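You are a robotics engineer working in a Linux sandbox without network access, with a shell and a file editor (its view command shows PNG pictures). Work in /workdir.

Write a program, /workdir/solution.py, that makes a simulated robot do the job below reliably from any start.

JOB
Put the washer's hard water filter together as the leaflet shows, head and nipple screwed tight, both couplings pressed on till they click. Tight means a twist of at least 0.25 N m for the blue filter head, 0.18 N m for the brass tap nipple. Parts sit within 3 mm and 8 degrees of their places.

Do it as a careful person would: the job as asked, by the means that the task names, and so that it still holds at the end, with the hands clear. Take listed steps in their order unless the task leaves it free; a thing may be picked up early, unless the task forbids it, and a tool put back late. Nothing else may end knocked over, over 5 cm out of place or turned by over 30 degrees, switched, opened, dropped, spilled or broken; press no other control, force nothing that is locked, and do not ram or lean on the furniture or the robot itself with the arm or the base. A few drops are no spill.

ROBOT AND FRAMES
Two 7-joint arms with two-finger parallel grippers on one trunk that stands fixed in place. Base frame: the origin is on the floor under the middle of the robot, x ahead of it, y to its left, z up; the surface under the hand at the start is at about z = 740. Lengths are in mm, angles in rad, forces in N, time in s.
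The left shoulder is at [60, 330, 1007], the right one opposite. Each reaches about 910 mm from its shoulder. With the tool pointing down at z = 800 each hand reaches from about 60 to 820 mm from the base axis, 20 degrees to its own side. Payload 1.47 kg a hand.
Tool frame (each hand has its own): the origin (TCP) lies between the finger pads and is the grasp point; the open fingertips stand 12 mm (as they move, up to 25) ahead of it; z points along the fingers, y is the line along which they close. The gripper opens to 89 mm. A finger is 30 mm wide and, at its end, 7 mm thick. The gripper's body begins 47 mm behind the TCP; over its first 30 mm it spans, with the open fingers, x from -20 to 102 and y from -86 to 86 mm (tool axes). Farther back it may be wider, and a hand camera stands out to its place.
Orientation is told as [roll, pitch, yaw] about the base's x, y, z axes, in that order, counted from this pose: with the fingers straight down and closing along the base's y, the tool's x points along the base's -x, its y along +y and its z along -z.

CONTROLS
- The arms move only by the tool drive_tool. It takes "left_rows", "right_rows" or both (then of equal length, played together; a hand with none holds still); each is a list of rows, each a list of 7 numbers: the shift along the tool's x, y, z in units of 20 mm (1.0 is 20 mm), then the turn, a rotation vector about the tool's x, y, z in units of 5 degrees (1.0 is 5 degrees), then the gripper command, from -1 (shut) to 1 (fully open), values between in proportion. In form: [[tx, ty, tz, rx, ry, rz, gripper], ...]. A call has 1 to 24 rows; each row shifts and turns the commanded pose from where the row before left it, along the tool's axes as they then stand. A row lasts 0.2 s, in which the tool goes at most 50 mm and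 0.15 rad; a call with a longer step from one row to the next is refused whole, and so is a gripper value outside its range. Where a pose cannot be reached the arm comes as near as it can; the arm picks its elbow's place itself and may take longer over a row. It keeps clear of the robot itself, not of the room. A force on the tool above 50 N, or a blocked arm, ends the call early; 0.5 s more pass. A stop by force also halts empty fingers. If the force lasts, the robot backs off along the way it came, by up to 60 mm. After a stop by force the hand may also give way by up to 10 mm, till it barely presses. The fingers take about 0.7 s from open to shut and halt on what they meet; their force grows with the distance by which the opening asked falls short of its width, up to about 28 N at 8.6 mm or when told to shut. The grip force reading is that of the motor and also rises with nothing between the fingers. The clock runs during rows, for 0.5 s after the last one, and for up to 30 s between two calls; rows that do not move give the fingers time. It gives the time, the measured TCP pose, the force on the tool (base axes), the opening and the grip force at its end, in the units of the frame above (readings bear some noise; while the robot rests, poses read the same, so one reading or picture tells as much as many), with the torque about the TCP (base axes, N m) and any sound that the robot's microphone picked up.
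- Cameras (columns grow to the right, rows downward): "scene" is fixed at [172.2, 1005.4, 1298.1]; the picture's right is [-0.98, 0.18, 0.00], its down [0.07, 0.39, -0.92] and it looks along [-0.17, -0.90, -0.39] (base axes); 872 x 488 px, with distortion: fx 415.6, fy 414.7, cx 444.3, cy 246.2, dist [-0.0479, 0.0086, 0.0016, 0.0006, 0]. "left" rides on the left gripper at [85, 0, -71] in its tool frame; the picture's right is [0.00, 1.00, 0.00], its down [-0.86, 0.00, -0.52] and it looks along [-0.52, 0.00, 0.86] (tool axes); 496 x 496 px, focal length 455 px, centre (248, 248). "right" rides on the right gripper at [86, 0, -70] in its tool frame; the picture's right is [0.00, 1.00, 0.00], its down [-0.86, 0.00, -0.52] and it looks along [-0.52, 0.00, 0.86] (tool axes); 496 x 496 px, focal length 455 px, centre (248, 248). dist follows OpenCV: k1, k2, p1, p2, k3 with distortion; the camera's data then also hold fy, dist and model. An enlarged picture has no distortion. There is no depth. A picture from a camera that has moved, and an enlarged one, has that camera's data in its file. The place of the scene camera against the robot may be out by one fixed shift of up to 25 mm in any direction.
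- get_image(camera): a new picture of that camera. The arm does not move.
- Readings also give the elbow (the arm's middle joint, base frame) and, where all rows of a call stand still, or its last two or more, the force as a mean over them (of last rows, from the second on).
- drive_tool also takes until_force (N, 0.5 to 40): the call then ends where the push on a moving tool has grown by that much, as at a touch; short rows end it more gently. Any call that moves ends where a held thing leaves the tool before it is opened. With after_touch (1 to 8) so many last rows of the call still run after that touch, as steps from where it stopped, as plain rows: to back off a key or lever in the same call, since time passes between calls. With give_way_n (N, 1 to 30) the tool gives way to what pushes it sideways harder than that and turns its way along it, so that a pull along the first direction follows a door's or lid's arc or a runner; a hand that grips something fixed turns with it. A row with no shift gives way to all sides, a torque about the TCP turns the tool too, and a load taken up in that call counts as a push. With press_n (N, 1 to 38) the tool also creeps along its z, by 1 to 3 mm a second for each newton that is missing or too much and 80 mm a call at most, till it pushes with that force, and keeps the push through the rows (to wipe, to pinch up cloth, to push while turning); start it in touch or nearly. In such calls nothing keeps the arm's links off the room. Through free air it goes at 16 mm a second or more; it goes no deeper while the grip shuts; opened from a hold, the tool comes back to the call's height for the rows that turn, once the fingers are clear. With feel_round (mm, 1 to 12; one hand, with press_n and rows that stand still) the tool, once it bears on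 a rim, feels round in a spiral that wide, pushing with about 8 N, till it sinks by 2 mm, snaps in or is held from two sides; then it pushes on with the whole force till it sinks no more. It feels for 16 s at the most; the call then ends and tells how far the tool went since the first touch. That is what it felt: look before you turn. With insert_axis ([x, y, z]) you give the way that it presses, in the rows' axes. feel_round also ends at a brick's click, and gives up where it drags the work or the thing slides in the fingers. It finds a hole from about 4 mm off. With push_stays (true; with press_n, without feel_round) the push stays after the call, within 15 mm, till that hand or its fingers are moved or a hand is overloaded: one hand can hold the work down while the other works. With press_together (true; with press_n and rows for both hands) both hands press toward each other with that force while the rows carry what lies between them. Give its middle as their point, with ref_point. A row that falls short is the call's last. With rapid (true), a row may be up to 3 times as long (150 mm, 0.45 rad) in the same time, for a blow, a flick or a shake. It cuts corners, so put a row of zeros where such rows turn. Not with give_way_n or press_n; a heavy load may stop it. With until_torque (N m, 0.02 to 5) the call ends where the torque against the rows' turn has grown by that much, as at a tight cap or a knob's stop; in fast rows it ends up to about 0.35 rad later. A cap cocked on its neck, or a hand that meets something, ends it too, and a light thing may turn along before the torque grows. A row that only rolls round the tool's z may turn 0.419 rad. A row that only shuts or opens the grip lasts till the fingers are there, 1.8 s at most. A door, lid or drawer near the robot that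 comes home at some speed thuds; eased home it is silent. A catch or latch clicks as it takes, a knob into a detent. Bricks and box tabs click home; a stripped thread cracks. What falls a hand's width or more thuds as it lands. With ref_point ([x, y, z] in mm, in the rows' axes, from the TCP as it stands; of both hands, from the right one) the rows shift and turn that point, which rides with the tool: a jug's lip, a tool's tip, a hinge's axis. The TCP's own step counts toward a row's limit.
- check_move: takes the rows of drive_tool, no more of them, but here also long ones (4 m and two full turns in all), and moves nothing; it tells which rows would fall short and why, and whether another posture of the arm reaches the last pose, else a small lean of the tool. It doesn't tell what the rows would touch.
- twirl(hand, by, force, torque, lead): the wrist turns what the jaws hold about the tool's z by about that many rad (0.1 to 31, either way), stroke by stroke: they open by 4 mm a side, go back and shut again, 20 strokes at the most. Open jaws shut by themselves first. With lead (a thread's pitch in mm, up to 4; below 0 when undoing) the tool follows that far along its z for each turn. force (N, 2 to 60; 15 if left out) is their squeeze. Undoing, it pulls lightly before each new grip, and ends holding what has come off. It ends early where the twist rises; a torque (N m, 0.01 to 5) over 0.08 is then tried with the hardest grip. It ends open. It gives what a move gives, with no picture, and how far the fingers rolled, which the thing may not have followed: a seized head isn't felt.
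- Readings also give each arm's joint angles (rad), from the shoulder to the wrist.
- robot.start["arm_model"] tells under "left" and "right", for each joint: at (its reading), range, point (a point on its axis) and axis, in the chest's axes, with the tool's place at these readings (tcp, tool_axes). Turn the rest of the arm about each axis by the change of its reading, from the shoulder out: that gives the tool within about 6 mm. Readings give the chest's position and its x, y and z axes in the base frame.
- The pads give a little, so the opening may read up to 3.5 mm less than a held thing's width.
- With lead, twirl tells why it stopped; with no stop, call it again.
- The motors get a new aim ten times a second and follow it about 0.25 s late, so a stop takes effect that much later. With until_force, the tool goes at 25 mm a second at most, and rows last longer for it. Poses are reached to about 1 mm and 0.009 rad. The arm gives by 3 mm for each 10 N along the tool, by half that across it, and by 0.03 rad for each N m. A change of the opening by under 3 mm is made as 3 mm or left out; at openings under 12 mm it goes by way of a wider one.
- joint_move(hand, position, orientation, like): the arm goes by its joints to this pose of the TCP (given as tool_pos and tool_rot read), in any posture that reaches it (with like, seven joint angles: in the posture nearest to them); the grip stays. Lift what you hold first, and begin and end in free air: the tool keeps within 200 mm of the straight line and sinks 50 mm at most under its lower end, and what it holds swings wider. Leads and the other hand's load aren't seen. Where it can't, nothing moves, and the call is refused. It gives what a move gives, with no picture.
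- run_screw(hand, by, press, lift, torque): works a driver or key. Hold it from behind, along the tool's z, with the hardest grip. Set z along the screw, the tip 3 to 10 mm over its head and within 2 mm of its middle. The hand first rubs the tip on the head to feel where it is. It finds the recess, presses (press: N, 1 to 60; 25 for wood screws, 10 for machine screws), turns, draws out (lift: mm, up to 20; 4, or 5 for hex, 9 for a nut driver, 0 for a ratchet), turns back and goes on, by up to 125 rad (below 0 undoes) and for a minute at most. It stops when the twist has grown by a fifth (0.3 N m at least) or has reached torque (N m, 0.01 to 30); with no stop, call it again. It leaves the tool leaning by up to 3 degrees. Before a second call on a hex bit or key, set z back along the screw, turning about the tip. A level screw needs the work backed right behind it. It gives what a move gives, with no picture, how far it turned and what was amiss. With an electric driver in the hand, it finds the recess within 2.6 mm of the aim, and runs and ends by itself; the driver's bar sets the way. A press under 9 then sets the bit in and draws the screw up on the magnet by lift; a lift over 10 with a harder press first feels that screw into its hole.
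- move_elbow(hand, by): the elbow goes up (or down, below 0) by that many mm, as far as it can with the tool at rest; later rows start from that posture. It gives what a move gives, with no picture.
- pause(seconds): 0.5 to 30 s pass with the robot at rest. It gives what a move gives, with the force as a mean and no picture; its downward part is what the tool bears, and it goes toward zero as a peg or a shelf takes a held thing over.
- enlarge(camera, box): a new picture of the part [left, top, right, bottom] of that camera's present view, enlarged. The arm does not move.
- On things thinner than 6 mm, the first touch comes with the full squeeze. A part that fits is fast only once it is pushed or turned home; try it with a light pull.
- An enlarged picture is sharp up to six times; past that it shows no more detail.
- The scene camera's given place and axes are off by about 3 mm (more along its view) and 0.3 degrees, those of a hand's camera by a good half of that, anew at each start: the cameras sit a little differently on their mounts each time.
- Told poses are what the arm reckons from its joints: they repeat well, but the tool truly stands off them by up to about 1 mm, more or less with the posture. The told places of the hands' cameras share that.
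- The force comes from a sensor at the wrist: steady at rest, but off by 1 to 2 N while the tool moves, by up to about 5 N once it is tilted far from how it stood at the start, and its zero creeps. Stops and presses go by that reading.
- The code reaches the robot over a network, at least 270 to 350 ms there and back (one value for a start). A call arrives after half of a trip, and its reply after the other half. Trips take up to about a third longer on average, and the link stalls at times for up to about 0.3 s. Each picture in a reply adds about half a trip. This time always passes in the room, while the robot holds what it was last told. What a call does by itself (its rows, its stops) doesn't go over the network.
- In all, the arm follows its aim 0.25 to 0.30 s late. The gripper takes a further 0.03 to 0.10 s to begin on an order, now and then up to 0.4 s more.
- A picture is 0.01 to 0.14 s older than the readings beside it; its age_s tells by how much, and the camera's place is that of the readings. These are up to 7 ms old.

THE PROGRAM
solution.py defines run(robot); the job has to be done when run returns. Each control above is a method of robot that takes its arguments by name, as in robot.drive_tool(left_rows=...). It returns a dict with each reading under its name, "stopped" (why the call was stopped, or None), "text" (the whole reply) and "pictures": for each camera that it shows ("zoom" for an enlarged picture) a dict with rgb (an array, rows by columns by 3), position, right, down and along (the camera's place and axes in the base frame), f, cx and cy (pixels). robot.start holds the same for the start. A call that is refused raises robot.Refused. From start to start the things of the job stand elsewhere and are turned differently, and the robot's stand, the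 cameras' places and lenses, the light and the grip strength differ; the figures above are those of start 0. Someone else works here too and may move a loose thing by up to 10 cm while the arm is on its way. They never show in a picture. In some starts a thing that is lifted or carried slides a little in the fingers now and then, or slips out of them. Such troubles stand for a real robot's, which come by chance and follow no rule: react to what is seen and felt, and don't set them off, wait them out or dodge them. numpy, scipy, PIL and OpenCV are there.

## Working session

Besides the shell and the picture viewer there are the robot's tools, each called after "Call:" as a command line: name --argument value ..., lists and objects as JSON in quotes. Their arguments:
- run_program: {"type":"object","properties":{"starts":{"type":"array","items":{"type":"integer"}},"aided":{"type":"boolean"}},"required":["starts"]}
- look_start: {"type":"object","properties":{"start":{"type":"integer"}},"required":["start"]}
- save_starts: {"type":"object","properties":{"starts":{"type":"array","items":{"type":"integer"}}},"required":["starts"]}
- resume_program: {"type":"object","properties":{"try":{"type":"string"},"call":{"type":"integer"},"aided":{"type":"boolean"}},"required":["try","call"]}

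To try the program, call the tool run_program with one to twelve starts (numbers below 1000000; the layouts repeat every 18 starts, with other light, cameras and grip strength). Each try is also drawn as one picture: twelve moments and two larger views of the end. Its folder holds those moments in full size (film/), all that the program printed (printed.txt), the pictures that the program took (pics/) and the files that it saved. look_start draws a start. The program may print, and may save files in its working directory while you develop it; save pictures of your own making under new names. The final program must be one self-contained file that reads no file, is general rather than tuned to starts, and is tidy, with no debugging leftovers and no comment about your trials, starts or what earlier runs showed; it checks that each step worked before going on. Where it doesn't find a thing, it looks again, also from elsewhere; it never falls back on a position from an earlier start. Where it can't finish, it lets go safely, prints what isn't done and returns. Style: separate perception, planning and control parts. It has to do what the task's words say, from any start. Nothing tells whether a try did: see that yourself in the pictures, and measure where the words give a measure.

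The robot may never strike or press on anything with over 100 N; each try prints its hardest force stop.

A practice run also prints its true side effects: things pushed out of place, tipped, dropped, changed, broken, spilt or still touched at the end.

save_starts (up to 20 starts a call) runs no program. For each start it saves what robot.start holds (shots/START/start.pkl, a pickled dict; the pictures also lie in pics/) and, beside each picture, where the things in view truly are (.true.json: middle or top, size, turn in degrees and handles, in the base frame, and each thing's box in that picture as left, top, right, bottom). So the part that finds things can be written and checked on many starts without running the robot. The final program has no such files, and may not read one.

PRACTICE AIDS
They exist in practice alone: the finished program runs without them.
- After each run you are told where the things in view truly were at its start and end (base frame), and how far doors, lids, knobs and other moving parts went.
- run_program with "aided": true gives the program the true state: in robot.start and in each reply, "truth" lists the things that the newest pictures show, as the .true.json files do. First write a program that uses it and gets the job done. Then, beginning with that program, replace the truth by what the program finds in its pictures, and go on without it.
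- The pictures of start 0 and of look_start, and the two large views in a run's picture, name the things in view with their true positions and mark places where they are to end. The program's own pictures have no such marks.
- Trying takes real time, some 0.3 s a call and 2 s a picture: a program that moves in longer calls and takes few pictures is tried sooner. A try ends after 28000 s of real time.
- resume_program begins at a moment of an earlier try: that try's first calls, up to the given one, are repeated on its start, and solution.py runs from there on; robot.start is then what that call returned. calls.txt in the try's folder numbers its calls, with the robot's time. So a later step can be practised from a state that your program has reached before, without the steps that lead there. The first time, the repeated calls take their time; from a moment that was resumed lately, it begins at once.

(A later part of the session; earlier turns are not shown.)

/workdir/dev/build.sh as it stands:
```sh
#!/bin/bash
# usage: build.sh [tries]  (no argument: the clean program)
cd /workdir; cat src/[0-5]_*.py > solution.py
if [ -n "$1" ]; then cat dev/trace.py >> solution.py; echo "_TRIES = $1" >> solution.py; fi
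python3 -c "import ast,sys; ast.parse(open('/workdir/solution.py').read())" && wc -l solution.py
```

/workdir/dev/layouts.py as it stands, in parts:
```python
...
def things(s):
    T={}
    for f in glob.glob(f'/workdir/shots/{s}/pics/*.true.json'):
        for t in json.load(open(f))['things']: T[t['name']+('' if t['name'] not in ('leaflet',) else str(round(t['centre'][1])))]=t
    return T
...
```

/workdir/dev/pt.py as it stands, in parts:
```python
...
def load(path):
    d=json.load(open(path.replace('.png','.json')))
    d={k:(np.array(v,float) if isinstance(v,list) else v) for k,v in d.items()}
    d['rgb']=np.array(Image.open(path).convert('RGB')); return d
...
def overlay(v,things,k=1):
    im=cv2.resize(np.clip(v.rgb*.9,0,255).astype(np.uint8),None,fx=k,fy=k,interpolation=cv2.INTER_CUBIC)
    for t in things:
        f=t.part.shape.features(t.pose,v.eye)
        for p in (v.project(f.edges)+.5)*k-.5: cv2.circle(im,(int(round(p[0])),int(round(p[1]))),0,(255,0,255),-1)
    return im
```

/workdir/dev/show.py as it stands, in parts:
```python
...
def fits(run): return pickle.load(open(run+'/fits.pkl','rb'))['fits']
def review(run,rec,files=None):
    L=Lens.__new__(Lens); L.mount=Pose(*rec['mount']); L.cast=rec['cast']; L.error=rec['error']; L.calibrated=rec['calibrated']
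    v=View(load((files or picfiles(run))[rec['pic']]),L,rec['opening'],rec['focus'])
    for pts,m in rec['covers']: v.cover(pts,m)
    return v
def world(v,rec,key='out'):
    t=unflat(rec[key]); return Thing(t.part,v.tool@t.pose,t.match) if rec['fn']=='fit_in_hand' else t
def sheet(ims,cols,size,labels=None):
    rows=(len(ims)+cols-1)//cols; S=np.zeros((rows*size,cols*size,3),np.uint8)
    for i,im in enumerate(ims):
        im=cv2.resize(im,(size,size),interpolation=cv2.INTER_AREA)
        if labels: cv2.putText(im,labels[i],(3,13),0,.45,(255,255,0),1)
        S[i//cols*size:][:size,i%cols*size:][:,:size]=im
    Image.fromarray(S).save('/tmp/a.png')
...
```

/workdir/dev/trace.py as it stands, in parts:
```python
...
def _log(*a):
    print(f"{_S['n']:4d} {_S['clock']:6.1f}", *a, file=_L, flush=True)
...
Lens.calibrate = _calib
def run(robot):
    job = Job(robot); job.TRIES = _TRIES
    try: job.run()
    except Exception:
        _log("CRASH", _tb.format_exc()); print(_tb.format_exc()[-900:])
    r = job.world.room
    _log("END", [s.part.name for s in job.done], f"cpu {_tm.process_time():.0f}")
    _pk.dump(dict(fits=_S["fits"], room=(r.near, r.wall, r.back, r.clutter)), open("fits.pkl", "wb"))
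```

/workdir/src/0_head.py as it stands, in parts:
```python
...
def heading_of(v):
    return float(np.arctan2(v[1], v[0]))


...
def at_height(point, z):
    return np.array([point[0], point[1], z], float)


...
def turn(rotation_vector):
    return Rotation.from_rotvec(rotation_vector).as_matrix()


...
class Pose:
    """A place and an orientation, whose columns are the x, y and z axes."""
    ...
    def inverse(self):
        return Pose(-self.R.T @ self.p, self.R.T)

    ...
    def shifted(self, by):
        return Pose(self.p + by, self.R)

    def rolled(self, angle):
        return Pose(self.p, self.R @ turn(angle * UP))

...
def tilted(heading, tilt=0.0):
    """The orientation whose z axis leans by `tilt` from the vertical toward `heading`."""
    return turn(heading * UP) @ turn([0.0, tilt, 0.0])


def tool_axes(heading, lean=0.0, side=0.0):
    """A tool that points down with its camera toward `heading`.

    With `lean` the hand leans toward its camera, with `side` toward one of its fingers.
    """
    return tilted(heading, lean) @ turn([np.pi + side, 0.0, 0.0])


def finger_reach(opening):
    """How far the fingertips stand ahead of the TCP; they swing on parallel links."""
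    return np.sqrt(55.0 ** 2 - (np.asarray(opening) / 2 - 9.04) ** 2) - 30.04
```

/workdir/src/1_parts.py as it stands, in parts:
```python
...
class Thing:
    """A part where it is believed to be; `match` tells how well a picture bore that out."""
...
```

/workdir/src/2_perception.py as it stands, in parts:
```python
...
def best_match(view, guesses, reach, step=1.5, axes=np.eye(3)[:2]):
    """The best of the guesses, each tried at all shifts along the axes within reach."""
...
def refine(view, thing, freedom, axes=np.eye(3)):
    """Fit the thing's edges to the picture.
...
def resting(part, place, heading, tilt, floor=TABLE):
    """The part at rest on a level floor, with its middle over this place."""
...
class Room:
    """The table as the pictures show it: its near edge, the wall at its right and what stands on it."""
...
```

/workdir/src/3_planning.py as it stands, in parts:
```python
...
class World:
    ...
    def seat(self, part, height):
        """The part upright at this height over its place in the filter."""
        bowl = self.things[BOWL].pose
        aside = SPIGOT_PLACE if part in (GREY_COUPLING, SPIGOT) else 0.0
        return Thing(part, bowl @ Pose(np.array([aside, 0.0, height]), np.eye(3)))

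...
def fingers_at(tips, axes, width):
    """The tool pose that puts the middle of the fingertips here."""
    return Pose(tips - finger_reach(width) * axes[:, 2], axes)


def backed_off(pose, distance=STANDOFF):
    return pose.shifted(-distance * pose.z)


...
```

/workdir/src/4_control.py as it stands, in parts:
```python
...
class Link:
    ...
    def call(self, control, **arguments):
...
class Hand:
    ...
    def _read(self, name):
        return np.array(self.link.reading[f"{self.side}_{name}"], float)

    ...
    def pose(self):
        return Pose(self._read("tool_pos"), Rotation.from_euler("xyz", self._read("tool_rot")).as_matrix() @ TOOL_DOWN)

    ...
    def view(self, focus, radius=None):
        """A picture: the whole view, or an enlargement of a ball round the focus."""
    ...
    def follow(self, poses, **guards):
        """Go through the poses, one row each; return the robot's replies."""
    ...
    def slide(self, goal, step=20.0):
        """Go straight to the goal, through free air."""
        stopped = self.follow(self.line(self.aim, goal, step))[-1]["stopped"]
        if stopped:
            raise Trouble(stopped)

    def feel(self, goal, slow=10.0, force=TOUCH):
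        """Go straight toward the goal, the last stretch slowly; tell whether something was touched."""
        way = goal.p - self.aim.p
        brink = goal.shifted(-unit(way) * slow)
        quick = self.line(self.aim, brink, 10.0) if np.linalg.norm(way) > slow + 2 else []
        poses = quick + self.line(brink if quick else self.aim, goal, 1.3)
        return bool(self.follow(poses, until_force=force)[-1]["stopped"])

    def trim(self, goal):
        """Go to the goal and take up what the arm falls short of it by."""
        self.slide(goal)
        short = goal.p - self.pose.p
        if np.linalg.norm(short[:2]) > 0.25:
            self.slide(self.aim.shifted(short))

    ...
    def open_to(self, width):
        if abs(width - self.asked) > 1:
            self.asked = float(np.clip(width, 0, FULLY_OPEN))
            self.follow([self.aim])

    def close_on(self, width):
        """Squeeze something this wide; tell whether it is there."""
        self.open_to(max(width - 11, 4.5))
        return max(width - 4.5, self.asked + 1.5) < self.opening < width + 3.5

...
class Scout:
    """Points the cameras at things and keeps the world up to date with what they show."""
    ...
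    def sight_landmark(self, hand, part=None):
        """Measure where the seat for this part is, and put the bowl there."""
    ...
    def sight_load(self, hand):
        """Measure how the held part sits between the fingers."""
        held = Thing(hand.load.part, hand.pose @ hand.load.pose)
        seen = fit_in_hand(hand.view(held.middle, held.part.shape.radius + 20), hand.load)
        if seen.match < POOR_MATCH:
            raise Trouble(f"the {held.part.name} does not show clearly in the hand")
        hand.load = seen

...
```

```bash
cd /workdir && sed -n '1,9p;100,104p' runs/017_start3/calls.txt | cut -c1-130; wc -l runs/017_start3/calls.txt; grep -a "rows10 g7\|rows1[0-9] g[0-9]* f3.5" runs/017_start3/log.txt | cut -c1-100;  grep pause runs/017_start3/log.txt | cut -c1-120; python3 dev/show.py 017_start1 4 8 017_start3 66 70 -s 400
```

```text
1 5.8 s joint_move
2 7.4 s joint_move
3 7.6 s get_image
4 14.0 s enlarge
5 16.0 s enlarge
6 17.9 s enlarge
7 19.8 s enlarge
8 21.6 s enlarge
9 23.5 s enlarge
100 187.4 s drive_tool
101 188.6 s drive_tool
102 191.0 s drive_tool
103 192.2 s drive_tool
104 192.5 s enlarge
353 runs/017_start3/calls.txt
  31   76.4     L rows10 g79 f5 [447.8, -188.9, 836.1] h90 l0 F [0.2, 0.0, -0.1] T [0.0, 0.04, 0.0] 
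  36   87.3     L rows13 g44 f3.5 [360.3, 19.3, 836.3] h-13 l0 F [0.3, -0.1, -0.4] T [-0.09, 0.0, 0.
  61  130.1     R rows10 g7 f3.5 [358.8, 20.7, 867.9] h105 l0 F [-0.1, 0.0, 0.0] T [-0.05, -0.03, 0.
 119  215.4     R rows10 g7 f3.5 [359.1, 20.9, 869.7] h-30 l1 F [-0.4, 0.0, -0.2] T [-0.01, -0.02, 0
 125  223.4     R rows10 g7 f3.5 [359.2, 21.6, 869.7] h-30 l1 F [-0.3, 0.1, -0.1] T [-0.02, -0.05, 0
 131  230.9     R rows10 g7 f3.5 [360.6, 21.2, 870.6] h-30 l1 F [-0.7, 0.1, 0.1] T [-0.05, -0.03, 0.
 137  239.2     R rows10 g7 f3.5 [358.9, 21.8, 867.8] h-30 l1 F [-0.3, -0.1, 0.0] T [-0.02, -0.05, 0
 168  293.1     L rows16 g26 f3.5 [360.8, 20.7, 866.5] h-150 l0 F [-0.1, -0.2, 0.0] T [0.05, -0.02, 
 200  342.8     L rows10 g73 f5 [404.7, -80.2, 766.0] h-60 l0 F [0.2, -0.1, -0.3] T [0.02, 0.02, 0.0
 243  397.4     L rows13 g44 f3.5 [460.1, -138.2, 766.7] h-60 l1 F [0.0, -0.5, -0.7] T [0.07, 0.0, 0
 249  409.3     L rows10 g73 f5 [461.5, -137.7, 765.3] h-0 l0 F [0.3, -0.4, -0.5] T [0.06, 0.03, 0.0
 294  469.3     L rows10 g78 f5 [373.5, 77.0, 768.0] h76 l37 F [-0.1, -2.7, 0.1] T [0.34, -0.01, -0.
 335  576.1     R pause [358.7, 22.6, 854.1] h79 l0 F [1.2, -0.8, -0.2] T [-0.2, -0.37, -0.29] o 54.8 
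 336  577.4     R pause [358.6, 22.7, 854.1] h79 l0 F [0.4, -0.7, -0.3] T [-0.22, -0.36, -0.07] o 54.8 
 338  579.7     R pause [358.4, 22.6, 854.2] h77 l0 F [-2.0, -0.2, -0.2] T [-0.17, -0.28, 0.61] o 54.8 
 339  581.0     R pause [358.4, 22.6, 854.2] h77 l0 F [-2.2, -0.2, -0.2] T [-0.16, -0.2, 0.54] o 54.8 
 340  582.3     R pause [358.4, 22.5, 854.2] h77 l0 F [-1.2, -0.5, -0.2] T [-0.19, -0.21, 0.2] o 54.8 
 341  583.6     R pause [358.5, 22.5, 854.2] h77 l0 F [-1.8, -0.6, -0.2] T [-0.16, -0.21, 0.39] o 54.8 
 342  584.9     R pause [358.5, 22.5, 854.2] h77 l0 F [-1.2, -1.0, -0.2] T [0.1, 0.28, 0.25] o 54.8 
 343  586.1     R pause [358.5, 22.5, 854.2] h77 l0 F [-0.9, -0.6, -0.2] T [-0.2, -0.21, 0.11] o 54.8 
```

View /tmp/a.png

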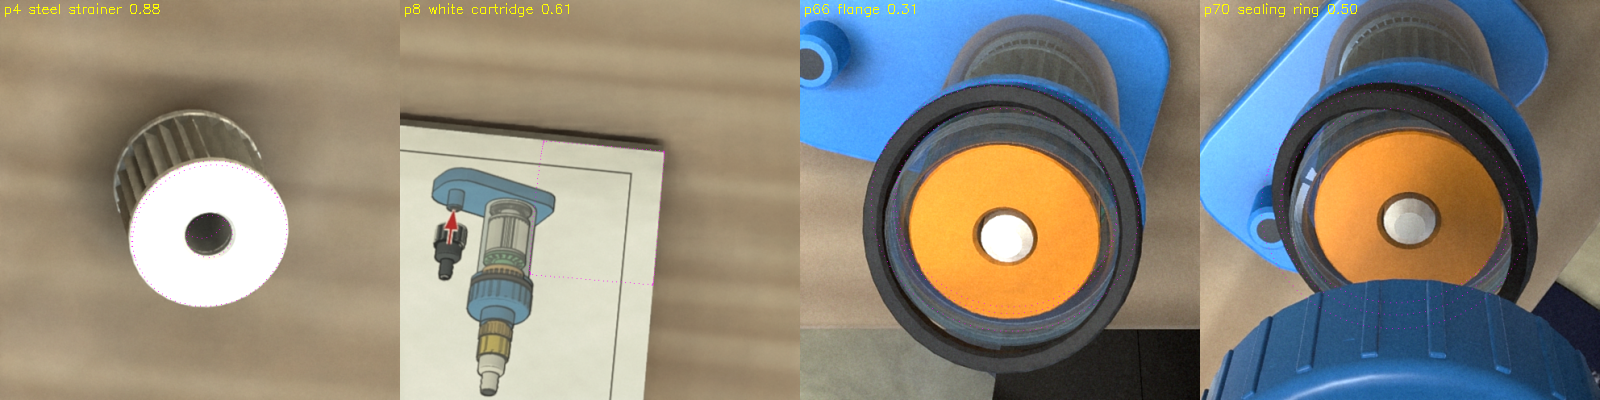

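```bash
cd /workdir && grep -l "twirl" runs/*/calls.txt; grep -l "feel_round" runs/*/solution.py; ls runs | tr '\n' ' '; grep -h "twirl" runs/*/solution.py | sort | uniq -c | head; grep -a -B1 -A3 -i "twirl" runs/*/printed.txt | cut -c1-260 | head -30
```

```text
runs/008_start3/calls.txt
002_start3 003_start3 004_start3 005_start3 006_start3 007_start3 008_start3 009_start3 010_start3 011_start3 012_start3 013_start3 014_start3 015_start3 016_start18 016_start19 016_start20 016_start22 016_start23 016_start24 016_start25 016_start26 016_start27 016_start28 016_start29 016_start30 017_start1 017_start3 017_start8       1         ctx['last']=r=robot.twirl(hand='right',by=6.28,force=20,torque=0.32,lead=3); A.rep('twirl'); print(A.q); A.snap(['head','bowl','ring'])
runs/008_start3/printed.txt-   true blue filter head [448.0, -190.0, 855.0] -114.0 0
runs/008_start3/printed.txt:twirl 177.7 [ 447.4 -190.2  866. ] [-0.    0.    2.49] F [-0.2, 0.3, -0.2] T [-0.03, -0.03, 0.01] open 67.2 0.0 ['fingers rolled: 6.283', 'strokes: 3']
runs/008_start3/printed.txt-[ 0.29 -0.04  0.06  2.41  0.    0.78  0.99]
runs/008_start3/printed.txt-   true clear filter bowl [466.0, -195.0, 791.0] -15.0 0
runs/008_start3/printed.txt-   true black sealing ring [572.0, 31.0, 755.0] -72.0 0
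--
runs/008_start3/printed.txt-   true wooden ring rest [571.0, 31.0, 746.0] -74.0 0
runs/008_start3/printed.txt:twirl 207.0 [ 447.  -190.   864.9] [-0.    0.01  2.49] F [-0.4, 0.2, -0.1] T [-0.01, -0.06, 0.01] open 68.0 0.0 ['fingers rolled: 6.283', 'strokes: 4']
runs/008_start3/printed.txt-[ 0.23 -0.05  0.12  2.42  0.    0.76  0.99]
runs/008_start3/printed.txt-   true clear filter bowl [428.0, -196.0, 791.0] -164.0 0
runs/008_start3/printed.txt-   true black sealing ring [572.0, 31.0, 755.0] -72.0 0
--
runs/008_start3/printed.txt-   true wooden ring rest [571.0, 31.0, 746.0] -74.0 0
runs/008_start3/printed.txt:twirl 236.2 [ 446.3 -190.1  863.7] [-0.    0.01  2.49] F [-0.4, 0.1, -0.1] T [-0.01, -0.04, 0.01] open 68.0 0.1 ['fingers rolled: 6.283', 'strokes: 4']
runs/008_start3/printed.txt-[ 0.19 -0.05  0.15  2.42 -0.    0.76  1.  ]
runs/008_start3/printed.txt-   true clear filter bowl [456.0, -173.0, 791.0] 59.0 0
runs/008_start3/printed.txt-   true black sealing ring [572.0, 31.0, 755.0] -72.0 0
```

```bash
cd /workdir && cat >> dev/trace.py <<'EOF'
# checkpoints
import io as _io, base64 as _b64, zlib as _zl
def _named():
    d = {k: v for k, v in globals().items() if isinstance(v, (Part, Step)) or (isinstance(v, type) and v.__module__ == Job.__module__)}
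    d.update({f"step{i}": s for i, s in enumerate(LEAFLET)}); return d
def _dumps(job):
    ids = {id(v): k for k, v in _named().items()}; ids[id(job.planner.hands[0].link.robot)] = "robot"; ids[id(job.planner.hands[0].link.reading)] = "reading"
    ids[id(job.world.room.cells)] = "cells"; ids[id(job.world.room.colours)] = "colours"
    class P(_pk.Pickler):
        def persistent_id(self, o): return ids.get(id(o))
    f = _io.BytesIO(); P(f).dump(job); return _b64.b64encode(_zl.compress(f.getvalue())).decode()
def _loads(blob, robot):
    d = dict(_named(), robot=robot, reading=robot.start, cells=Room().cells, colours=[])
    class U(_pk.Unpickler):
        def persistent_load(self, k): return d[k]
    return U(_io.BytesIO(_zl.decompress(_b64.b64decode(blob)))).load()
def _ckpt(cls, name):
    f = getattr(cls, name)
    def g(self, *a):
        if _S.get("job"): open("ckpt.txt", "a").write(f"{_S['n']} {name} {_dumps(_S['job'])}\n")
        return f(self, *a)
    setattr(cls, name, g)
for _c, _n in ((Job, "fit"), (Worker, "seat"), (Worker, "screw")): _ckpt(_c, _n)
_BLOB = None; _EXP = None
def run(robot):
    if _BLOB:
        job = _loads(_BLOB, robot); job.scout.survey = lambda: None; _S["n"] = _N0
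    else: job = _MAKE(robot) if "_MAKE" in globals() else Job(robot)
    job.TRIES = _TRIES; _S["job"] = None
    try:
        if _EXP: _EXP(job)
        else:
            if not _BLOB: _S["job"] = job
            job.run()
    except Exception:
        _log("CRASH", _tb.format_exc()); print(_tb.format_exc()[-900:])
    r = job.world.room
    _log("END", len(job.done), f"cpu {_tm.process_time():.0f}")
    _pk.dump(dict(fits=_S["fits"], room=(r.near, r.wall, r.back, r.clutter)), open("fits.pkl", "wb"))
EOF
python3 - <<'EOF'
p='/workdir/dev/trace.py'; s=open(p).read()
i=s.index("def run(robot):\n    job = Job(robot); job.TRIES"); j=s.index("# checkpoints")
s=s[:i]+s[j:]
s=s.replace('''job = _loads(_BLOB, robot); job.scout.survey = lambda: None; _S["n"] = _N0''','''job = _loads(_BLOB, robot); globals()["_RESUMED"] = 1; Scout.survey = lambda self: None; _S["n"] = _N0''').replace('''            if not _BLOB: _S["job"] = job\n''','''            _S["job"] = job\n''')
open(p,'w').write(s)
EOF
cat > dev/resume.sh <<'EOF'
#!/bin/bash
# resume.sh run call [tries] [experiment.py]
cd /workdir; dev/build.sh ${3:-3} >/dev/null
awk -v n=$2 '$1==n{b=$3} END{if(b=="")exit 1; print "_BLOB = \"" b "\"; _N0 = " n}' runs/$1/ckpt.txt >> solution.py || echo NO CHECKPOINT
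[ -n "$4" ] && cat $4 >> solution.py; wc -c solution.py
EOF
chmod +x dev/resume.sh
cat > /tmp/mk.py <<'EOF'
import pickle,base64,zlib,sys,numpy as np
st=pickle.load(open('/workdir/shots/3/start.pkl','rb'))
for p in st['pictures'].values(): p['rgb']=np.zeros((496,1,1),np.uint8)
F=pickle.load(open('/workdir/runs/017_start3/fits.pkl','rb'))['fits']
r=[f for f in F if f['pic']==32][0]; l=[f for f in F if f['pic']==59][0]
print(f'''
def _MAKE(robot):
    st=_pk.loads(_b64.b64decode({base64.b64encode(pickle.dumps(st))!r}))
    class R: start=st
    job=Job(R); link=job.planner.hands[0].link; link.robot=robot; link.reading=robot.start
    for h,c,e in zip(job.planner.hands,{[l['cast'].tolist(),r['cast'].tolist()]},{[l['error'].tolist(),r['error'].tolist()]}):
        h.lens.cast=np.array(c); h.lens.error=np.array(e); h.lens.calibrated=True; h.aim=h.pose; h.asked=h.opening
    return job
''')
EOF
python3 /tmp/mk.py > /tmp/make.py
cat > /tmp/expA.py <<'EOF'
def _EXP(job):
    h=job.planner.hands[1]; W=job.world; h.asked=26.0
    W.things[BOWL]=resting(BOWL,np.array([358.5,20.4,740]),75*DEG,0)
    h.load=Thing(WHITE_CARTRIDGE,Pose(np.array([0,0,22+finger_reach(37)]),turn([np.pi,0,0])))
    home=h.aim
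    for ox,oy in [(0,0),(1,0),(2,0),(-1,0),(-2,0),(-3,0),(-0.5,1),(-0.5,2),(-0.5,-1),(-0.5,-2),(3,0)]:
        job.scout.sight_landmark(h); job.scout.sight_load(h)
        c=W.things[BOWL].pose.p
        goal=Pose(at_height(c,740+102)-home.R@h.load.pose.p+home.R[:,:2]@[ox,oy],home.R)
        h.trim(goal.shifted(5*UP)); out=[]
        for f in (3.5,8,14):
            t=h.feel(Pose(at_height(h.aim.p,goal.p[2]-12),home.R),99,f)
            l=(h.pose@h.load.pose).p
            out.append(f"{f}: off {np.round((l-c)@home.R[:,:2],1)} z {l[2]-740:.1f} F {h._read('wrist_force')}")
            if not t: break
        print((ox,oy),'bowl',c[:2],'load',h.load.pose.p,' | '.join(out))
        h.slide(Pose(at_height(h.aim.p,home.p[2]),home.R))
EOF
dev/build.sh 3; cat /tmp/make.py /tmp/expA.py >> solution.py
```

```text
2015 solution.py
```

Call:
resume_program --try "017_start3" --call 76 --aided true

```text
start 3: the program ran to its end; ended at 273 s after 81 calls; force stops 0; side effects: filter pleats is still touched; picture: runs/018_start3/film.png
truly, at the start (base frame, mm): clear filter bowl middle [427.0, -190.0, 791.0], turned 178.0 degrees; steel strainer middle [597.0, -159.0, 746.0], turned -6.0 degrees; white pleated cartridge middle [421.0, 139.0, 758.0], turned 92.0 degrees; green divider middle [458.0, 62.0, 746.0], turned -132.0 degrees; orange descaler cartridge middle [541.0, 236.0, 753.0], turned -10.0 degrees; black sealing ring middle [571.0, 31.0, 755.0], turned -74.0 degrees; red screen washer middle [475.0, -271.0, 747.0], turned -19.0 degrees; blue filter head middle [404.0, -81.0, 755.0], turned -97.0 degrees; brass tap nipple middle [616.0, -211.0, 754.0], turned 177.0 degrees; yellow hose coupling middle [438.0, -383.0, 752.0],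 turned 170.0 degrees; grey hose coupling middle [586.0, -359.0, 752.0], turned -152.0 degrees; wooden ring rest middle [571.0, 31.0, 746.0], turned -74.0 degrees; leaflet middle [825.0, -19.0, 873.0], turned -70.0 degrees
truly, at the end (base frame, mm): clear filter bowl middle [358.0, 43.0, 791.0], turned 68.0 degrees; steel strainer middle [350.0, 25.0, 758.0], turned 0.0 degrees; white pleated cartridge middle [349.0, 25.0, 923.0], turned 91.0 degrees; green divider middle [458.0, 62.0, 746.0], turned -132.0 degrees; orange descaler cartridge middle [541.0, 236.0, 753.0], turned -10.0 degrees; black sealing ring middle [571.0, 31.0, 755.0], turned -74.0 degrees; red screen washer middle [475.0, -271.0, 747.0], turned -19.0 degrees; blue filter head middle [404.0, -81.0, 755.0], turned -97.0 degrees; brass tap nipple middle [616.0, -211.0, 754.0], turned 177.0 degrees; yellow hose coupling middle [438.0, -383.0, 752.0], turned 170.0 degrees; grey hose coupling middle [586.0, -359.0, 752.0], turned -152.0 degrees; wooden ring rest middle [571.0, 31.0, 746.0], turned -74.0 degrees
(0, 0) bowl [358.8  20.3] load [-0.1  0.2 46.1] 3.5: off [0.3 0.6] z 100.1 F [-0.4 -0.4 -0.2] | 8: off [0.2 0.4] z 98.0 F [-0.4 -0.1 -0.2] | 14: off [ 0.2 -0.9] z 90.8 F [-0.3  0.  -0.3]
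(1, 0) bowl [357.8  21.4] load [-0.   0.3 46.2] 3.5: off [ 1.1 -0.1] z 100.6 F [-0.5 -0.2 -0.2] | 8: off [ 1.7 -0. ] z 100.4 F [-0.4  0.3 -0.3] | 14: off [ 1.3 -0.8] z 90.3 F [-0.3  0.1 -0.3]
(2, 0) bowl [357.3  23.3] load [ 0.1  0.5 46.3] 3.5: off [ 3.  -0.1] z 101.6 F [-0.3  0.1  0.3] | 8: off [3.4 0.1] z 101.6 F [-0.4  0.   0.7] | 14: off [ 3.2 -0. ] z 101.6 F [-0.2  0.   0.4]
(-1, 0) bowl [357.6  24. ] load [ 0.1  0.6 46.4] 3.5: off [-1.4 -0.1] z 90.0 F [-0.1  0.2 -0.2]
(-2, 0) bowl [356.3  23.4] load [ 0.1  0.7 46.4] 3.5: off [-2.1  0.9] z 97.5 F [-0.4  0.2 -0.3] | 8: off [-2.   0.6] z 89.2 F [-0.5  0.2 -0.1]
(-3, 0) bowl [355.1  22. ] load [ 0.2  0.7 46.3] 3.5: off [-2.2  0. ] z 97.9 F [-0.4  0.1 -0.4] | 8: off [-2.4  0.1] z 90.4 F [-0.3  0.2 -0.2]
(-0.5, 1) bowl [353.8  20.4] load [ 0.2  0.7 46.3] 3.5: off [-0.5  1.1] z 90.4 F [-0.4  0.1 -0.3]
(-0.5, 2) bowl [353.6  20.3] load [ 0.2  0.7 46.2] 3.5: off [-0.3  2.1] z 98.1 F [-0.6  0.4  0.2] | 8: off [-0.6  2. ] z 89.0 F [-0.5  0.2 -0.3]
(-0.5, -1) bowl [353.8  20.4] load [ 0.3  0.7 46.1] 3.5: off [-0.3 -0.4] z 99.1 F [-0.1 -0.1 -0.4] | 8: off [-0.2 -0.2] z 97.8 F [-0.3  0.2 -0.4] | 14: off [ 0.3 -1. ] z 90.2 F [-0.4  0.1 -0.1]
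(-0.5, -2) bowl [352.2  21.2] load [ 0.3  0.6 46. ] 3.5: off [-0.7 -1.1] z 98.9 F [0.4 0.3 0.4] | 8: off [-0.5 -2.1] z 97.6 F [-0.4  0.3 -0.1] | 14: off [ 0.1 -1.3] z 89.9 F [-0.3  0.1 -0.2]
(3, 0) bowl [349.2  22.5] load [ 0.6  0.7 45.3] 3.5: off [2.1 0.6] z 101.6 F [-0.5  0.4 -0.1] | 8: off [3.  1.1] z 101.2 F [-0.4  0.3 -0.2] | 14: off [2.7 0.5] z 90.6 F [-0.4  0.4  0. ]
```

```bash
cd /workdir && cat > /tmp/expB.py <<'EOF'
def _EXP(job):
    h=job.planner.hands[1]; link=h.link
    def ex(r): return [l for l in r["text"].split("\n") if l and not l.startswith(("left_", "right_", "chest", "head pan", "left joints", "right joints"))]
    for i in range(2):
        r=link.call("twirl",hand="right",by=12.0,force=20,torque=0.35,lead=3)
        print(ex(r),h.pose.p,heading_of(h.pose.R[:,0])/DEG,h.opening,h.joints)
    h.aim=h.pose; h.asked=h.opening
    print('free',[link.call("pause",seconds=0.5)['right_wrist_torque'][2] for _ in range(6)])
    h.close_on(55)
    for k in range(8):
        print(k,round(heading_of(h.pose.R[:,0])/DEG,1),[(r['right_wrist_torque'][2],r['left_wrist_torque'][2]) for r in [link.call("pause",seconds=0.5) for _ in range(6)]])
        r=h.follow([h.aim.rolled(1.0*DEG)])[0]; print('   ',r['right_wrist_torque'],ex(r)[1:])
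EOF
dev/build.sh 3; cat /tmp/make.py /tmp/expB.py >> solution.py
```

```text
2015 solution.py
```

Call:
resume_program --try "017_start3" --call 320

```text
start 3: the program ran to its end; ended at 662 s after 65 calls; force stops 0; side effects: filter bowl is still touched; filter head is still touched; picture: runs/019_start3/film.png
truly, at the start (base frame, mm): clear filter bowl middle [427.0, -190.0, 791.0], turned 178.0 degrees; steel strainer middle [597.0, -159.0, 746.0], turned -6.0 degrees; white pleated cartridge middle [421.0, 139.0, 758.0], turned 92.0 degrees; green divider middle [458.0, 62.0, 746.0], turned -132.0 degrees; orange descaler cartridge middle [541.0, 236.0, 753.0], turned -10.0 degrees; black sealing ring middle [571.0, 31.0, 755.0], turned -74.0 degrees; red screen washer middle [475.0, -271.0, 747.0], turned -19.0 degrees; blue filter head middle [404.0, -81.0, 755.0], turned -97.0 degrees; brass tap nipple middle [616.0, -211.0, 754.0], turned 177.0 degrees; yellow hose coupling middle [438.0, -383.0, 752.0], turned 170.0 degrees; grey hose coupling middle [586.0, -359.0, 752.0], turned -152.0 degrees; wooden ring rest middle [571.0, 31.0, 746.0], turned -74.0 degrees; leaflet middle [825.0, -19.0, 873.0], turned -70.0 degrees
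truly, at the end (base frame, mm): clear filter bowl middle [364.0, 41.0, 791.0], turned 74.0 degrees; steel strainer middle [359.0, 22.0, 758.0], turned 6.0 degrees; white pleated cartridge middle [359.0, 22.0, 782.0], turned 89.0 degrees; green divider middle [359.0, 22.0, 806.0], turned -134.0 degrees; black sealing ring middle [359.0, 22.0, 829.0], turned -77.0 degrees; red screen washer middle [475.0, -271.0, 747.0], turned -19.0 degrees; blue filter head middle [359.0, 22.0, 847.0], turned -115.0 degrees; brass tap nipple middle [616.0, -211.0, 754.0], turned 177.0 degrees; yellow hose coupling middle [438.0, -383.0, 752.0], turned 170.0 degrees
['clock: 570.9', 'fingers rolled: 7.889', 'strokes: 5', 'stopped: the twist at the wrist rose to the torque asked for'] [359.   21.5 857.2] 55.09520066148053 67.2 [ 0.6  0.1  0.3  2.2 -0.1  0.8 -0. ]
['clock: 582.5', 'fingers rolled: 0.017', 'strokes: 2', 'stopped: the twist at the wrist rose to the torque asked for'] [359.4  21.5 858.2] 54.29305974829739 67.2 [ 0.6  0.1  0.3  2.2 -0.1  0.8 -0. ]
free [0.01, 0.01, 0.02, 0.01, 0.01, 0.01]
0 54.3 [(0.15, -0.17), (0.14, -0.1), (-0.11, -0.02), (-0.18, 0.1), (-0.04, -0.03), (-0.02, 0.01)]
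    [0.17, 0.29, 0.44] []
1 53.8 [(0.42, -0.33), (0.35, -0.27), (0.22, -0.16), (0.24, -0.22), (0.43, -0.32), (0.25, -0.18)]
    [-0.19, -0.2, 0.56] []
2 53.2 [(0.52, -0.43), (0.3, -0.31), (0.61, -0.51), (0.45, -0.41), (0.34, -0.33), (0.56, -0.47)]
    [-0.18, -0.25, 0.47] []
3 52.4 [(0.64, -0.55), (0.66, -0.62), (0.4, -0.4), (0.49, -0.42), (0.51, -0.51), (0.41, -0.42)]
    [0.0, 0.07, 0.6] []
4 51.6 [(0.75, -0.65), (0.77, -0.64), (0.63, -0.51), (0.33, -0.32), (0.54, -0.47), (0.46, -0.41)]
    [-0.04, -0.04, 0.61] []
5 50.3 [(0.58, -0.5), (0.34, -0.36), (0.5, -0.43), (0.42, -0.37), (0.51, -0.48), (0.29, -0.3)]
    [-0.1, -0.1, 0.65] []
6 49.2 [(0.34, -0.41), (0.51, -0.46), (0.46, -0.5), (0.39, -0.36), (0.45, -0.41), (0.18, -0.25)]
    [0.01, -0.01, 0.6] []
7 48.1 [(0.33, -0.34), (0.47, -0.51), (0.3, -0.32), (0.43, -0.45), (0.4, -0.37), (0.34, -0.3)]
    [0.03, 0.06, 0.62] []
```

```bash
cd /workdir && cat > /tmp/r.py <<'EOF'
exec(open('/workdir/dev/show.py').read().split("if __name__")[0])
run='/workdir/runs/017_start3'; F=fits(run); ims=[];labs=[]
def ring_ways(axis):
    home=Thing(RING,Pose(at_height(axis,TABLE+86),np.eye(3)))
    c=[]
    for tilt in (0,10,20):
        for h in np.arange(0,360,30 if tilt else 360):
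            c.append(Thing(RING,Pose(at_height(axis,TABLE+NECK_TOP-22*np.sin(tilt*DEG)),tilted(h*DEG,tilt*DEG))))
    return home,c
for p,ax in ((66,(360.3,22.2)),(70,(360.3,22.2)),(76,(360.3,22.5)),(83,(359,22.)),(85,(359,22)),(89,(359,22))):
    r=[r for r in F if r['pic']==p][0]; v=review(run,r)
    home,c=ring_ways(np.array(ax))
    a=refine(v,best_match(v,[home],1.5,.7),np.array([1,1,.3,0,0,0]))
    b=refine(v,best_match(v,c,4,1),np.array([2,2,1.5,.1,.1,0]))
    print(p,r['truth']['tilt'] if r['out'][0]==RING.name else '',f'home {a.match:.2f}',a.middle,f'cocked {b.match:.2f}',b.middle,round(b.tilt/DEG),round(heading_of(b.pose.z)/DEG))
    ims.append(overlay(v,[a if a.match>b.match else b])); labs.append(str(p))
sheet(ims,3,400,labs)
EOF
python3 /tmp/r.py
```

```text
66  home 0.55 [359.3   23.43 828.6 ] cocked 0.71 [361.36  22.85 837.85] 22 18
70 24 home 0.44 [360.32  22.86 828.44] cocked 0.60 [361.69  23.28 838.26] 24 30
76 17 home 0.49 [359.87  23.01 828.41] cocked 0.61 [360.77  22.12 837.19] 16 39
83 17 home 0.53 [357.28  22.44 828.49] cocked 0.57 [359.9   22.02 837.4 ] 20 38
85 0 home 0.56 [359.    21.91 828.61] cocked 0.49 [361.19  22.04 837.71] 23 32
89 0 home 0.54 [359.02  21.81 828.56] cocked 0.50 [361.34  21.93 837.71] 22 33
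```

View /tmp/a.png

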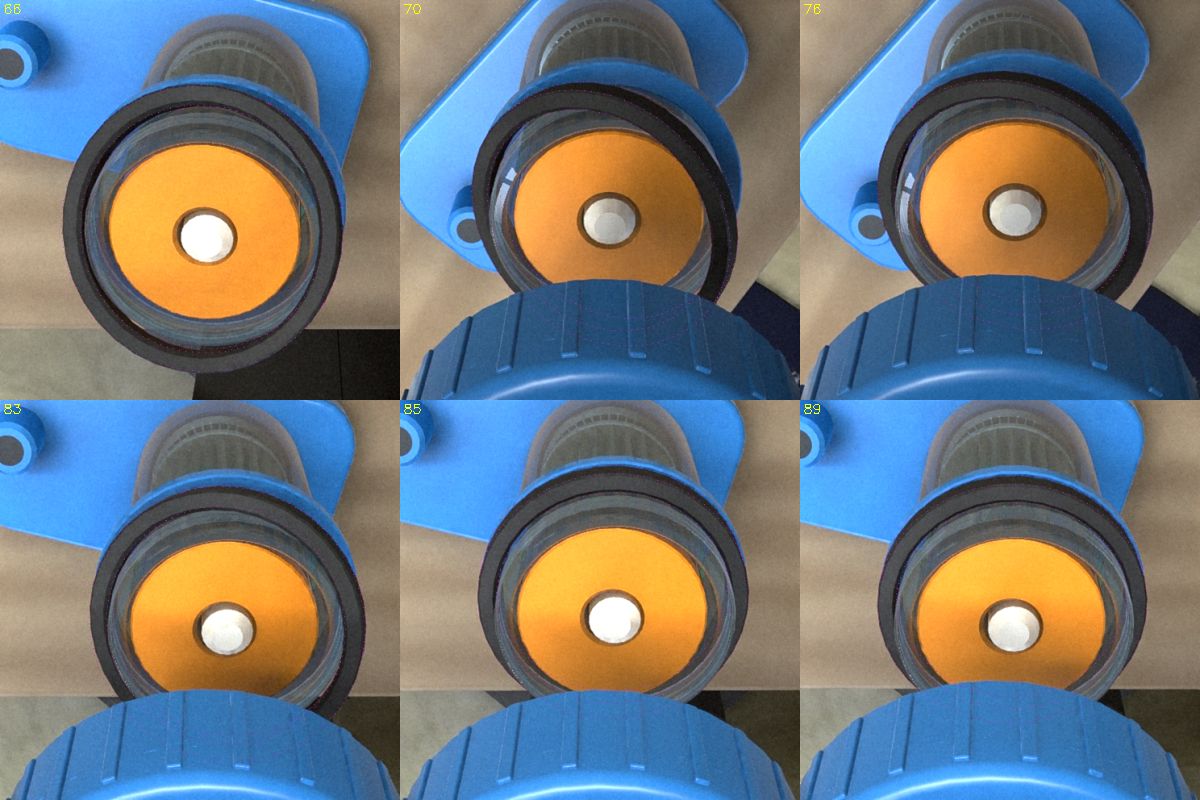

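```bash
cd /workdir && cat > /tmp/expC.py <<'EOF'
def _EXP(job):
    h=job.planner.hands[0]; W=job.world
    W.things[BOWL]=resting(BOWL,np.array([360.3,22.2,740]),75*DEG,0)
    def tr(): 
        h.view(h.pose.p+h.pose.z*22,45); t=_S['truth'].get(RING); return t and (t['centre'],t['tilt'])
    ring=Thing(RING,Pose(np.array([361.4,22.9,837.9])-2.5*tilted(18*DEG,22*DEG)[:,2],tilted(18*DEG,22*DEG)))
    g=fingers_at(np.array([361.4,22.9,740+91.]),tool_axes(18*DEG),55)
    h.open_to(66); h.slide(backed_off(g,40)); print('in',h.feel(g,5),tr())
    h.open_to(52.5); print('closed',h.opening,h._read('gripper_force'),tr())
    load=Thing(RING,h.pose.inverse()@ring.pose)
    up=Pose(at_height(np.array([360.3,22.2,0]),740+108),tilted(18*DEG))@load.pose.inverse()
    print('lift',h.feel(up,99,5),h._read('wrist_force'),tr())
    h.slide(h.aim.shifted(45*UP)); h.load=None
    for w in (52.5,49,45,52.5):
        h.open_to(w); print(w,h.opening,h._read('gripper_force'),tr())
    h.load=load; h._check_load=lambda:None
    for ox in (0,1.5,-1.5):
        job.scout.sight_landmark(h); job.scout.sight_load(h)
        axis=h.pose.R@h.load.pose.z; axes=turn(np.cross(axis,UP))@h.pose.R
        m=Pose(W.seat(RING,102).pose.p-axes@h.load.pose.p+axes[:,0]*ox,axes)
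        h.trim(m.shifted(5*UP)); t=h.feel(h.aim.shifted(-13*UP),99,3.5); print(ox,'down',t,h.load_height,tr())
        h.slide(h.aim.shifted(UP*(155-h.load_height)))
EOF
dev/build.sh 3; cat /tmp/make.py /tmp/expC.py >> solution.py
```

```text
2015 solution.py
```

Call:
resume_program --try "017_start3" --call 191 --aided true

```text
start 3: the program ran to its end; ended at 340 s after 9 calls; force stops 0; side effects: none; picture: runs/020_start3/film.png
truly, at the start (base frame, mm): clear filter bowl middle [427.0, -190.0, 791.0], turned 178.0 degrees; steel strainer middle [597.0, -159.0, 746.0], turned -6.0 degrees; white pleated cartridge middle [421.0, 139.0, 758.0], turned 92.0 degrees; green divider middle [458.0, 62.0, 746.0], turned -132.0 degrees; orange descaler cartridge middle [541.0, 236.0, 753.0], turned -10.0 degrees; black sealing ring middle [571.0, 31.0, 755.0], turned -74.0 degrees; red screen washer middle [475.0, -271.0, 747.0], turned -19.0 degrees; blue filter head middle [404.0, -81.0, 755.0], turned -97.0 degrees; brass tap nipple middle [616.0, -211.0, 754.0], turned 177.0 degrees; yellow hose coupling middle [438.0, -383.0, 752.0], turned 170.0 degrees; grey hose coupling middle [586.0, -359.0, 752.0], turned -152.0 degrees; wooden ring rest middle [571.0, 31.0, 746.0], turned -74.0 degrees; leaflet middle [825.0, -19.0, 873.0], turned -70.0 degrees
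truly, at the end (base frame, mm): clear filter bowl middle [364.0, 41.0, 791.0], turned 75.0 degrees; steel strainer middle [360.0, 22.0, 758.0], turned 7.0 degrees; white pleated cartridge middle [359.0, 22.0, 782.0], turned 87.0 degrees; orange descaler cartridge middle [359.0, 22.0, 825.0], turned -13.0 degrees; black sealing ring middle [360.0, 23.0, 838.0], turned -71.0 degrees; red screen washer middle [475.0, -271.0, 747.0], turned -19.0 degrees; blue filter head middle [404.0, -81.0, 755.0], turned -97.0 degrees; brass tap nipple middle [616.0, -211.0, 754.0], turned 177.0 degrees; yellow hose coupling middle [438.0, -383.0, 752.0], turned 170.0 degrees; grey hose coupling middle [586.0, -359.0, 752.0], turned -152.0 degrees
in False ([361.0, 22.0, 839.0], 24)
closed 54.8 4.7 ([361.0, 23.0, 841.0], 25)
lift True [ 0.   0.2 -1.1] ([360.0, 22.0, 845.0], 9)
Traceback (most recent call last):
  File "solution.py", line 2006, in run
    if _EXP: _EXP(job)
             ~~~~^^^^^
  File "solution.py", line 2037, in _EXP
    h.slide(h.aim.shifted(45*UP)); h.load=None
    ~~~~~~~^^^^^^^^^^^^^^^^^^^^^^
  File "solution.py", line 1409, in slide
    raise Trouble(stopped)
<run_path>.Trouble: stopped in row 3 (left hand): the held thing left the tool; the commanded pose is now the measured one
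```

```bash
cd /workdir; cut -c1-220 runs/020_start3/log.txt | head -8; python3 dev/show.py 020_start3 1 2 3 -s 400
```

```text
   1  329.3     L rows1 g66 [358.6, 1.2, 943.1] h0 l2 F [0.1, -0.1, -0.4] T [0.01, 0.02, 0.01] o 65.6 
   2  330.8     L rows3 g66 [361.9, 23.5, 893.2] h18 l0 F [0.1, -0.1, -0.3] T [0.01, 0.01, 0.0] o 65.6 
   3  333.8     L rows8 g66 f3.5 [361.9, 23.1, 852.9] h18 l0 F [0.0, -0.2, -0.3] T [0.03, 0.01, 0.0] o 65.6 
   5  335.5     L rows1 g52 [361.9, 23.1, 853.1] h18 l0 F [0.0, -0.1, -0.3] T [0.01, 0.01, 0.01] o 54.8 
   7  338.3     L rows11 g52 f5 [357.6, 21.3, 861.2] h18 l16 F [0.0, 0.2, -1.1] T [-0.02, -0.04, 0.0] o 53.6 stopped in row 8 (left hand): the held thing left the tool; the commanded pose is now the measured one
   9  340.1     L rows3 g52 [357.5, 21.4, 906.2] h18 l15 F [0.1, 0.2, -1.1] T [-0.02, -0.03, 0.0] o 52.4 stopped in row 3 (left hand): the held thing left the tool; the commanded pose is now the measured one
   9  340.1 CRASH Traceback (most recent call last):
  File "solution.py", line 2006, in run
```

View /tmp/a.png

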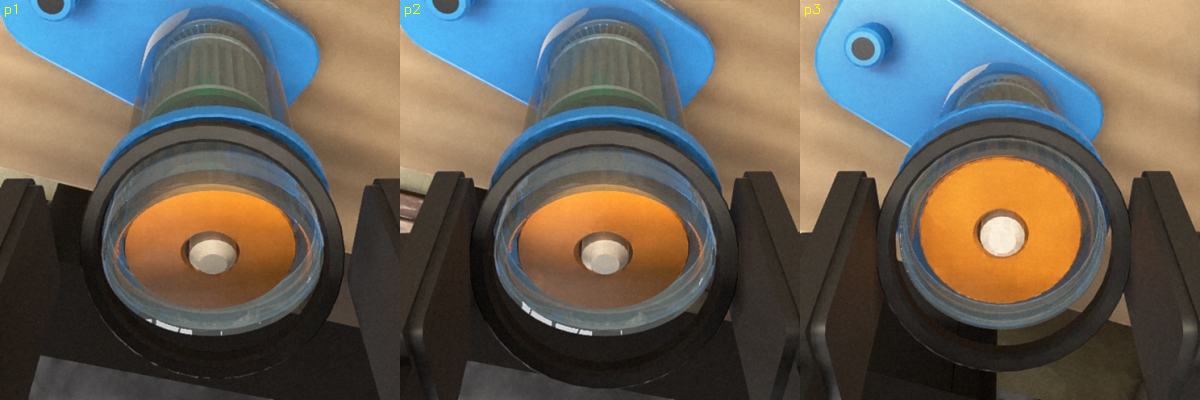

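```bash
cd /workdir && cat > /tmp/expC.py <<'EOF'
def _EXP(job):
    h=job.planner.hands[0]; W=job.world
    W.things[BOWL]=resting(BOWL,np.array([360.3,22.2,740]),75*DEG,0)
    def tr(): 
        h.view(h.pose.p+h.pose.z*22,45); t=_S['truth'].get(RING); return t and (t['centre'],t['tilt'],t.get('size'))
    ring=Thing(RING,Pose(np.array([571.7,32.9,753]),np.eye(3)))
    g=fingers_at(np.array([571.7,32.9,754.]),tool_axes(0),55)
    h.open_to(68); h.slide(backed_off(g,40)); print('in',h.feel(g,5))
    for w in (52.,48.5,44,58,51.5):
        h.open_to(w); print(w,h.opening,h._read('gripper_force'),tr())
    h.load=Thing(RING,h.pose.inverse()@ring.pose); h._check_load=lambda:None
    h.slide(h.aim.shifted(150*UP),10); h.slide(Pose(np.array([360.3,22.2,925]),h.aim.R))
    for ox in (0,1.2,-1.2,-2.4,2.4):
        job.scout.sight_landmark(h); job.scout.sight_load(h)
        axis=h.pose.R@h.load.pose.z; axes=turn(np.cross(axis,UP))@h.pose.R
        m=Pose(W.seat(RING,102).pose.p-axes@h.load.pose.p+axes[:,0]*ox,axes)
        h.trim(m.shifted(5*UP)); t=h.feel(h.aim.shifted(-13*UP),99,3.5); print(ox,'down',t,h.load_height,h.opening,tr())
        h.slide(h.aim.shifted(UP*(160-h.load_height)),5)
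EOF
dev/build.sh 3; cat /tmp/make.py /tmp/expC.py >> solution.py
```

```text
2015 solution.py
```

Call:
resume_program --try "017_start3" --call 176 --aided true

```text
start 3: the program ran to its end; ended at 359 s after 36 calls; force stops 0; side effects: none; picture: runs/021_start3/film.png
truly, at the start (base frame, mm): clear filter bowl middle [427.0, -190.0, 791.0], turned 178.0 degrees; steel strainer middle [597.0, -159.0, 746.0], turned -6.0 degrees; white pleated cartridge middle [421.0, 139.0, 758.0], turned 92.0 degrees; green divider middle [458.0, 62.0, 746.0], turned -132.0 degrees; orange descaler cartridge middle [541.0, 236.0, 753.0], turned -10.0 degrees; black sealing ring middle [571.0, 31.0, 755.0], turned -74.0 degrees; red screen washer middle [475.0, -271.0, 747.0], turned -19.0 degrees; blue filter head middle [404.0, -81.0, 755.0], turned -97.0 degrees; brass tap nipple middle [616.0, -211.0, 754.0], turned 177.0 degrees; yellow hose coupling middle [438.0, -383.0, 752.0], turned 170.0 degrees; grey hose coupling middle [586.0, -359.0, 752.0], turned -152.0 degrees; wooden ring rest middle [571.0, 31.0, 746.0], turned -74.0 degrees; leaflet middle [825.0, -19.0, 873.0], turned -70.0 degrees
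truly, at the end (base frame, mm): clear filter bowl middle [364.0, 40.0, 791.0], turned 75.0 degrees; white pleated cartridge middle [358.0, 20.0, 782.0], turned 90.0 degrees; green divider middle [358.0, 20.0, 806.0], turned -130.0 degrees; orange descaler cartridge middle [358.0, 21.0, 825.0], turned -14.0 degrees; black sealing ring middle [571.0, 33.0, 755.0], turned -75.0 degrees; red screen washer middle [475.0, -271.0, 747.0], turned -19.0 degrees; blue filter head middle [404.0, -81.0, 755.0], turned -97.0 degrees; brass tap nipple middle [616.0, -211.0, 754.0], turned 177.0 degrees; yellow hose coupling middle [438.0, -383.0, 752.0], turned 170.0 degrees; grey hose coupling middle [586.0, -359.0, 752.0], turned -152.0 degrees; wooden ring rest middle [572.0, 34.0, 746.0], turned -75.0 degrees; leaflet middle [825.0, -19.0, 873.0], turned -70.0 degrees
in False
52.0 52.4 1.8 ([571.0, 33.0, 755.0], 0, [55.0, 55.0, 5.0])
48.5 48.4 1.3 ([571.0, 33.0, 756.0], 0, [55.0, 55.0, 5.0])
44 44.4 2.4 ([571.0, 33.0, 755.0], 0, [55.0, 55.0, 5.0])
58 58.4 0.1 ([571.0, 33.0, 755.0], 0, [55.0, 55.0, 5.0])
51.5 52.0 1.4 ([571.0, 33.0, 756.0], 0, [55.0, 55.0, 5.0])
0 down False 94.2761326366035 51.1 ([571.0, 33.0, 755.0], 0, [55.0, 55.0, 5.0])
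1.2 down False 93.62313226524384 51.6 ([571.0, 33.0, 755.0], 0, [55.0, 55.0, 5.0])
-1.2 down False 93.80354596907671 51.1 ([571.0, 33.0, 755.0], 0, [55.0, 55.0, 5.0])
Traceback (most recent call last):
  File "solution.py", line 2006, in run
    if _EXP: _EXP(job)
             ~~~~^^^^^
  File "solution.py", line 2038, in _EXP
    job.scout.sight_landmark(h); job.scout.sight_load(h)
                                 ~~~~~~~~~~~~~~~~~~~~^^^
  File "solution.py", line 1580, in sight_load
    raise Trouble(f"the {held.part.name} does not show clearly in the hand")
<run_path>.Trouble: the sealing ring does not show clearly in the hand
```

```bash
cd /workdir && grep fit_in runs/021_start3/log.txt | cut -c1-110; python3 dev/show.py 021_start3 1 3 4 7 -s 330
```

```text
  17  327.5   fit_in_hand p7 sealing ring m0.25 at [351.3  25.2 900.7] tilt 19.3 h-0 moved [-10.5   0.2  -4.1]
  23  337.2   fit_in_hand p10 sealing ring m0.33 at [352.7  24.5 911.3] tilt 19.4 h0 moved [-8.4  0.   9.4] er
  30  348.1   fit_in_hand p13 sealing ring m0.20 at [356.9  24.3 913.4] tilt 4.1 h0 moved [-4.   0.1 11.6] err
  36  358.0   fit_in_hand p16 sealing ring m0.16 at [358.6  24.3 915.1] tilt 0.8 h0 moved [-2.6 -0.1 13.1] err
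```

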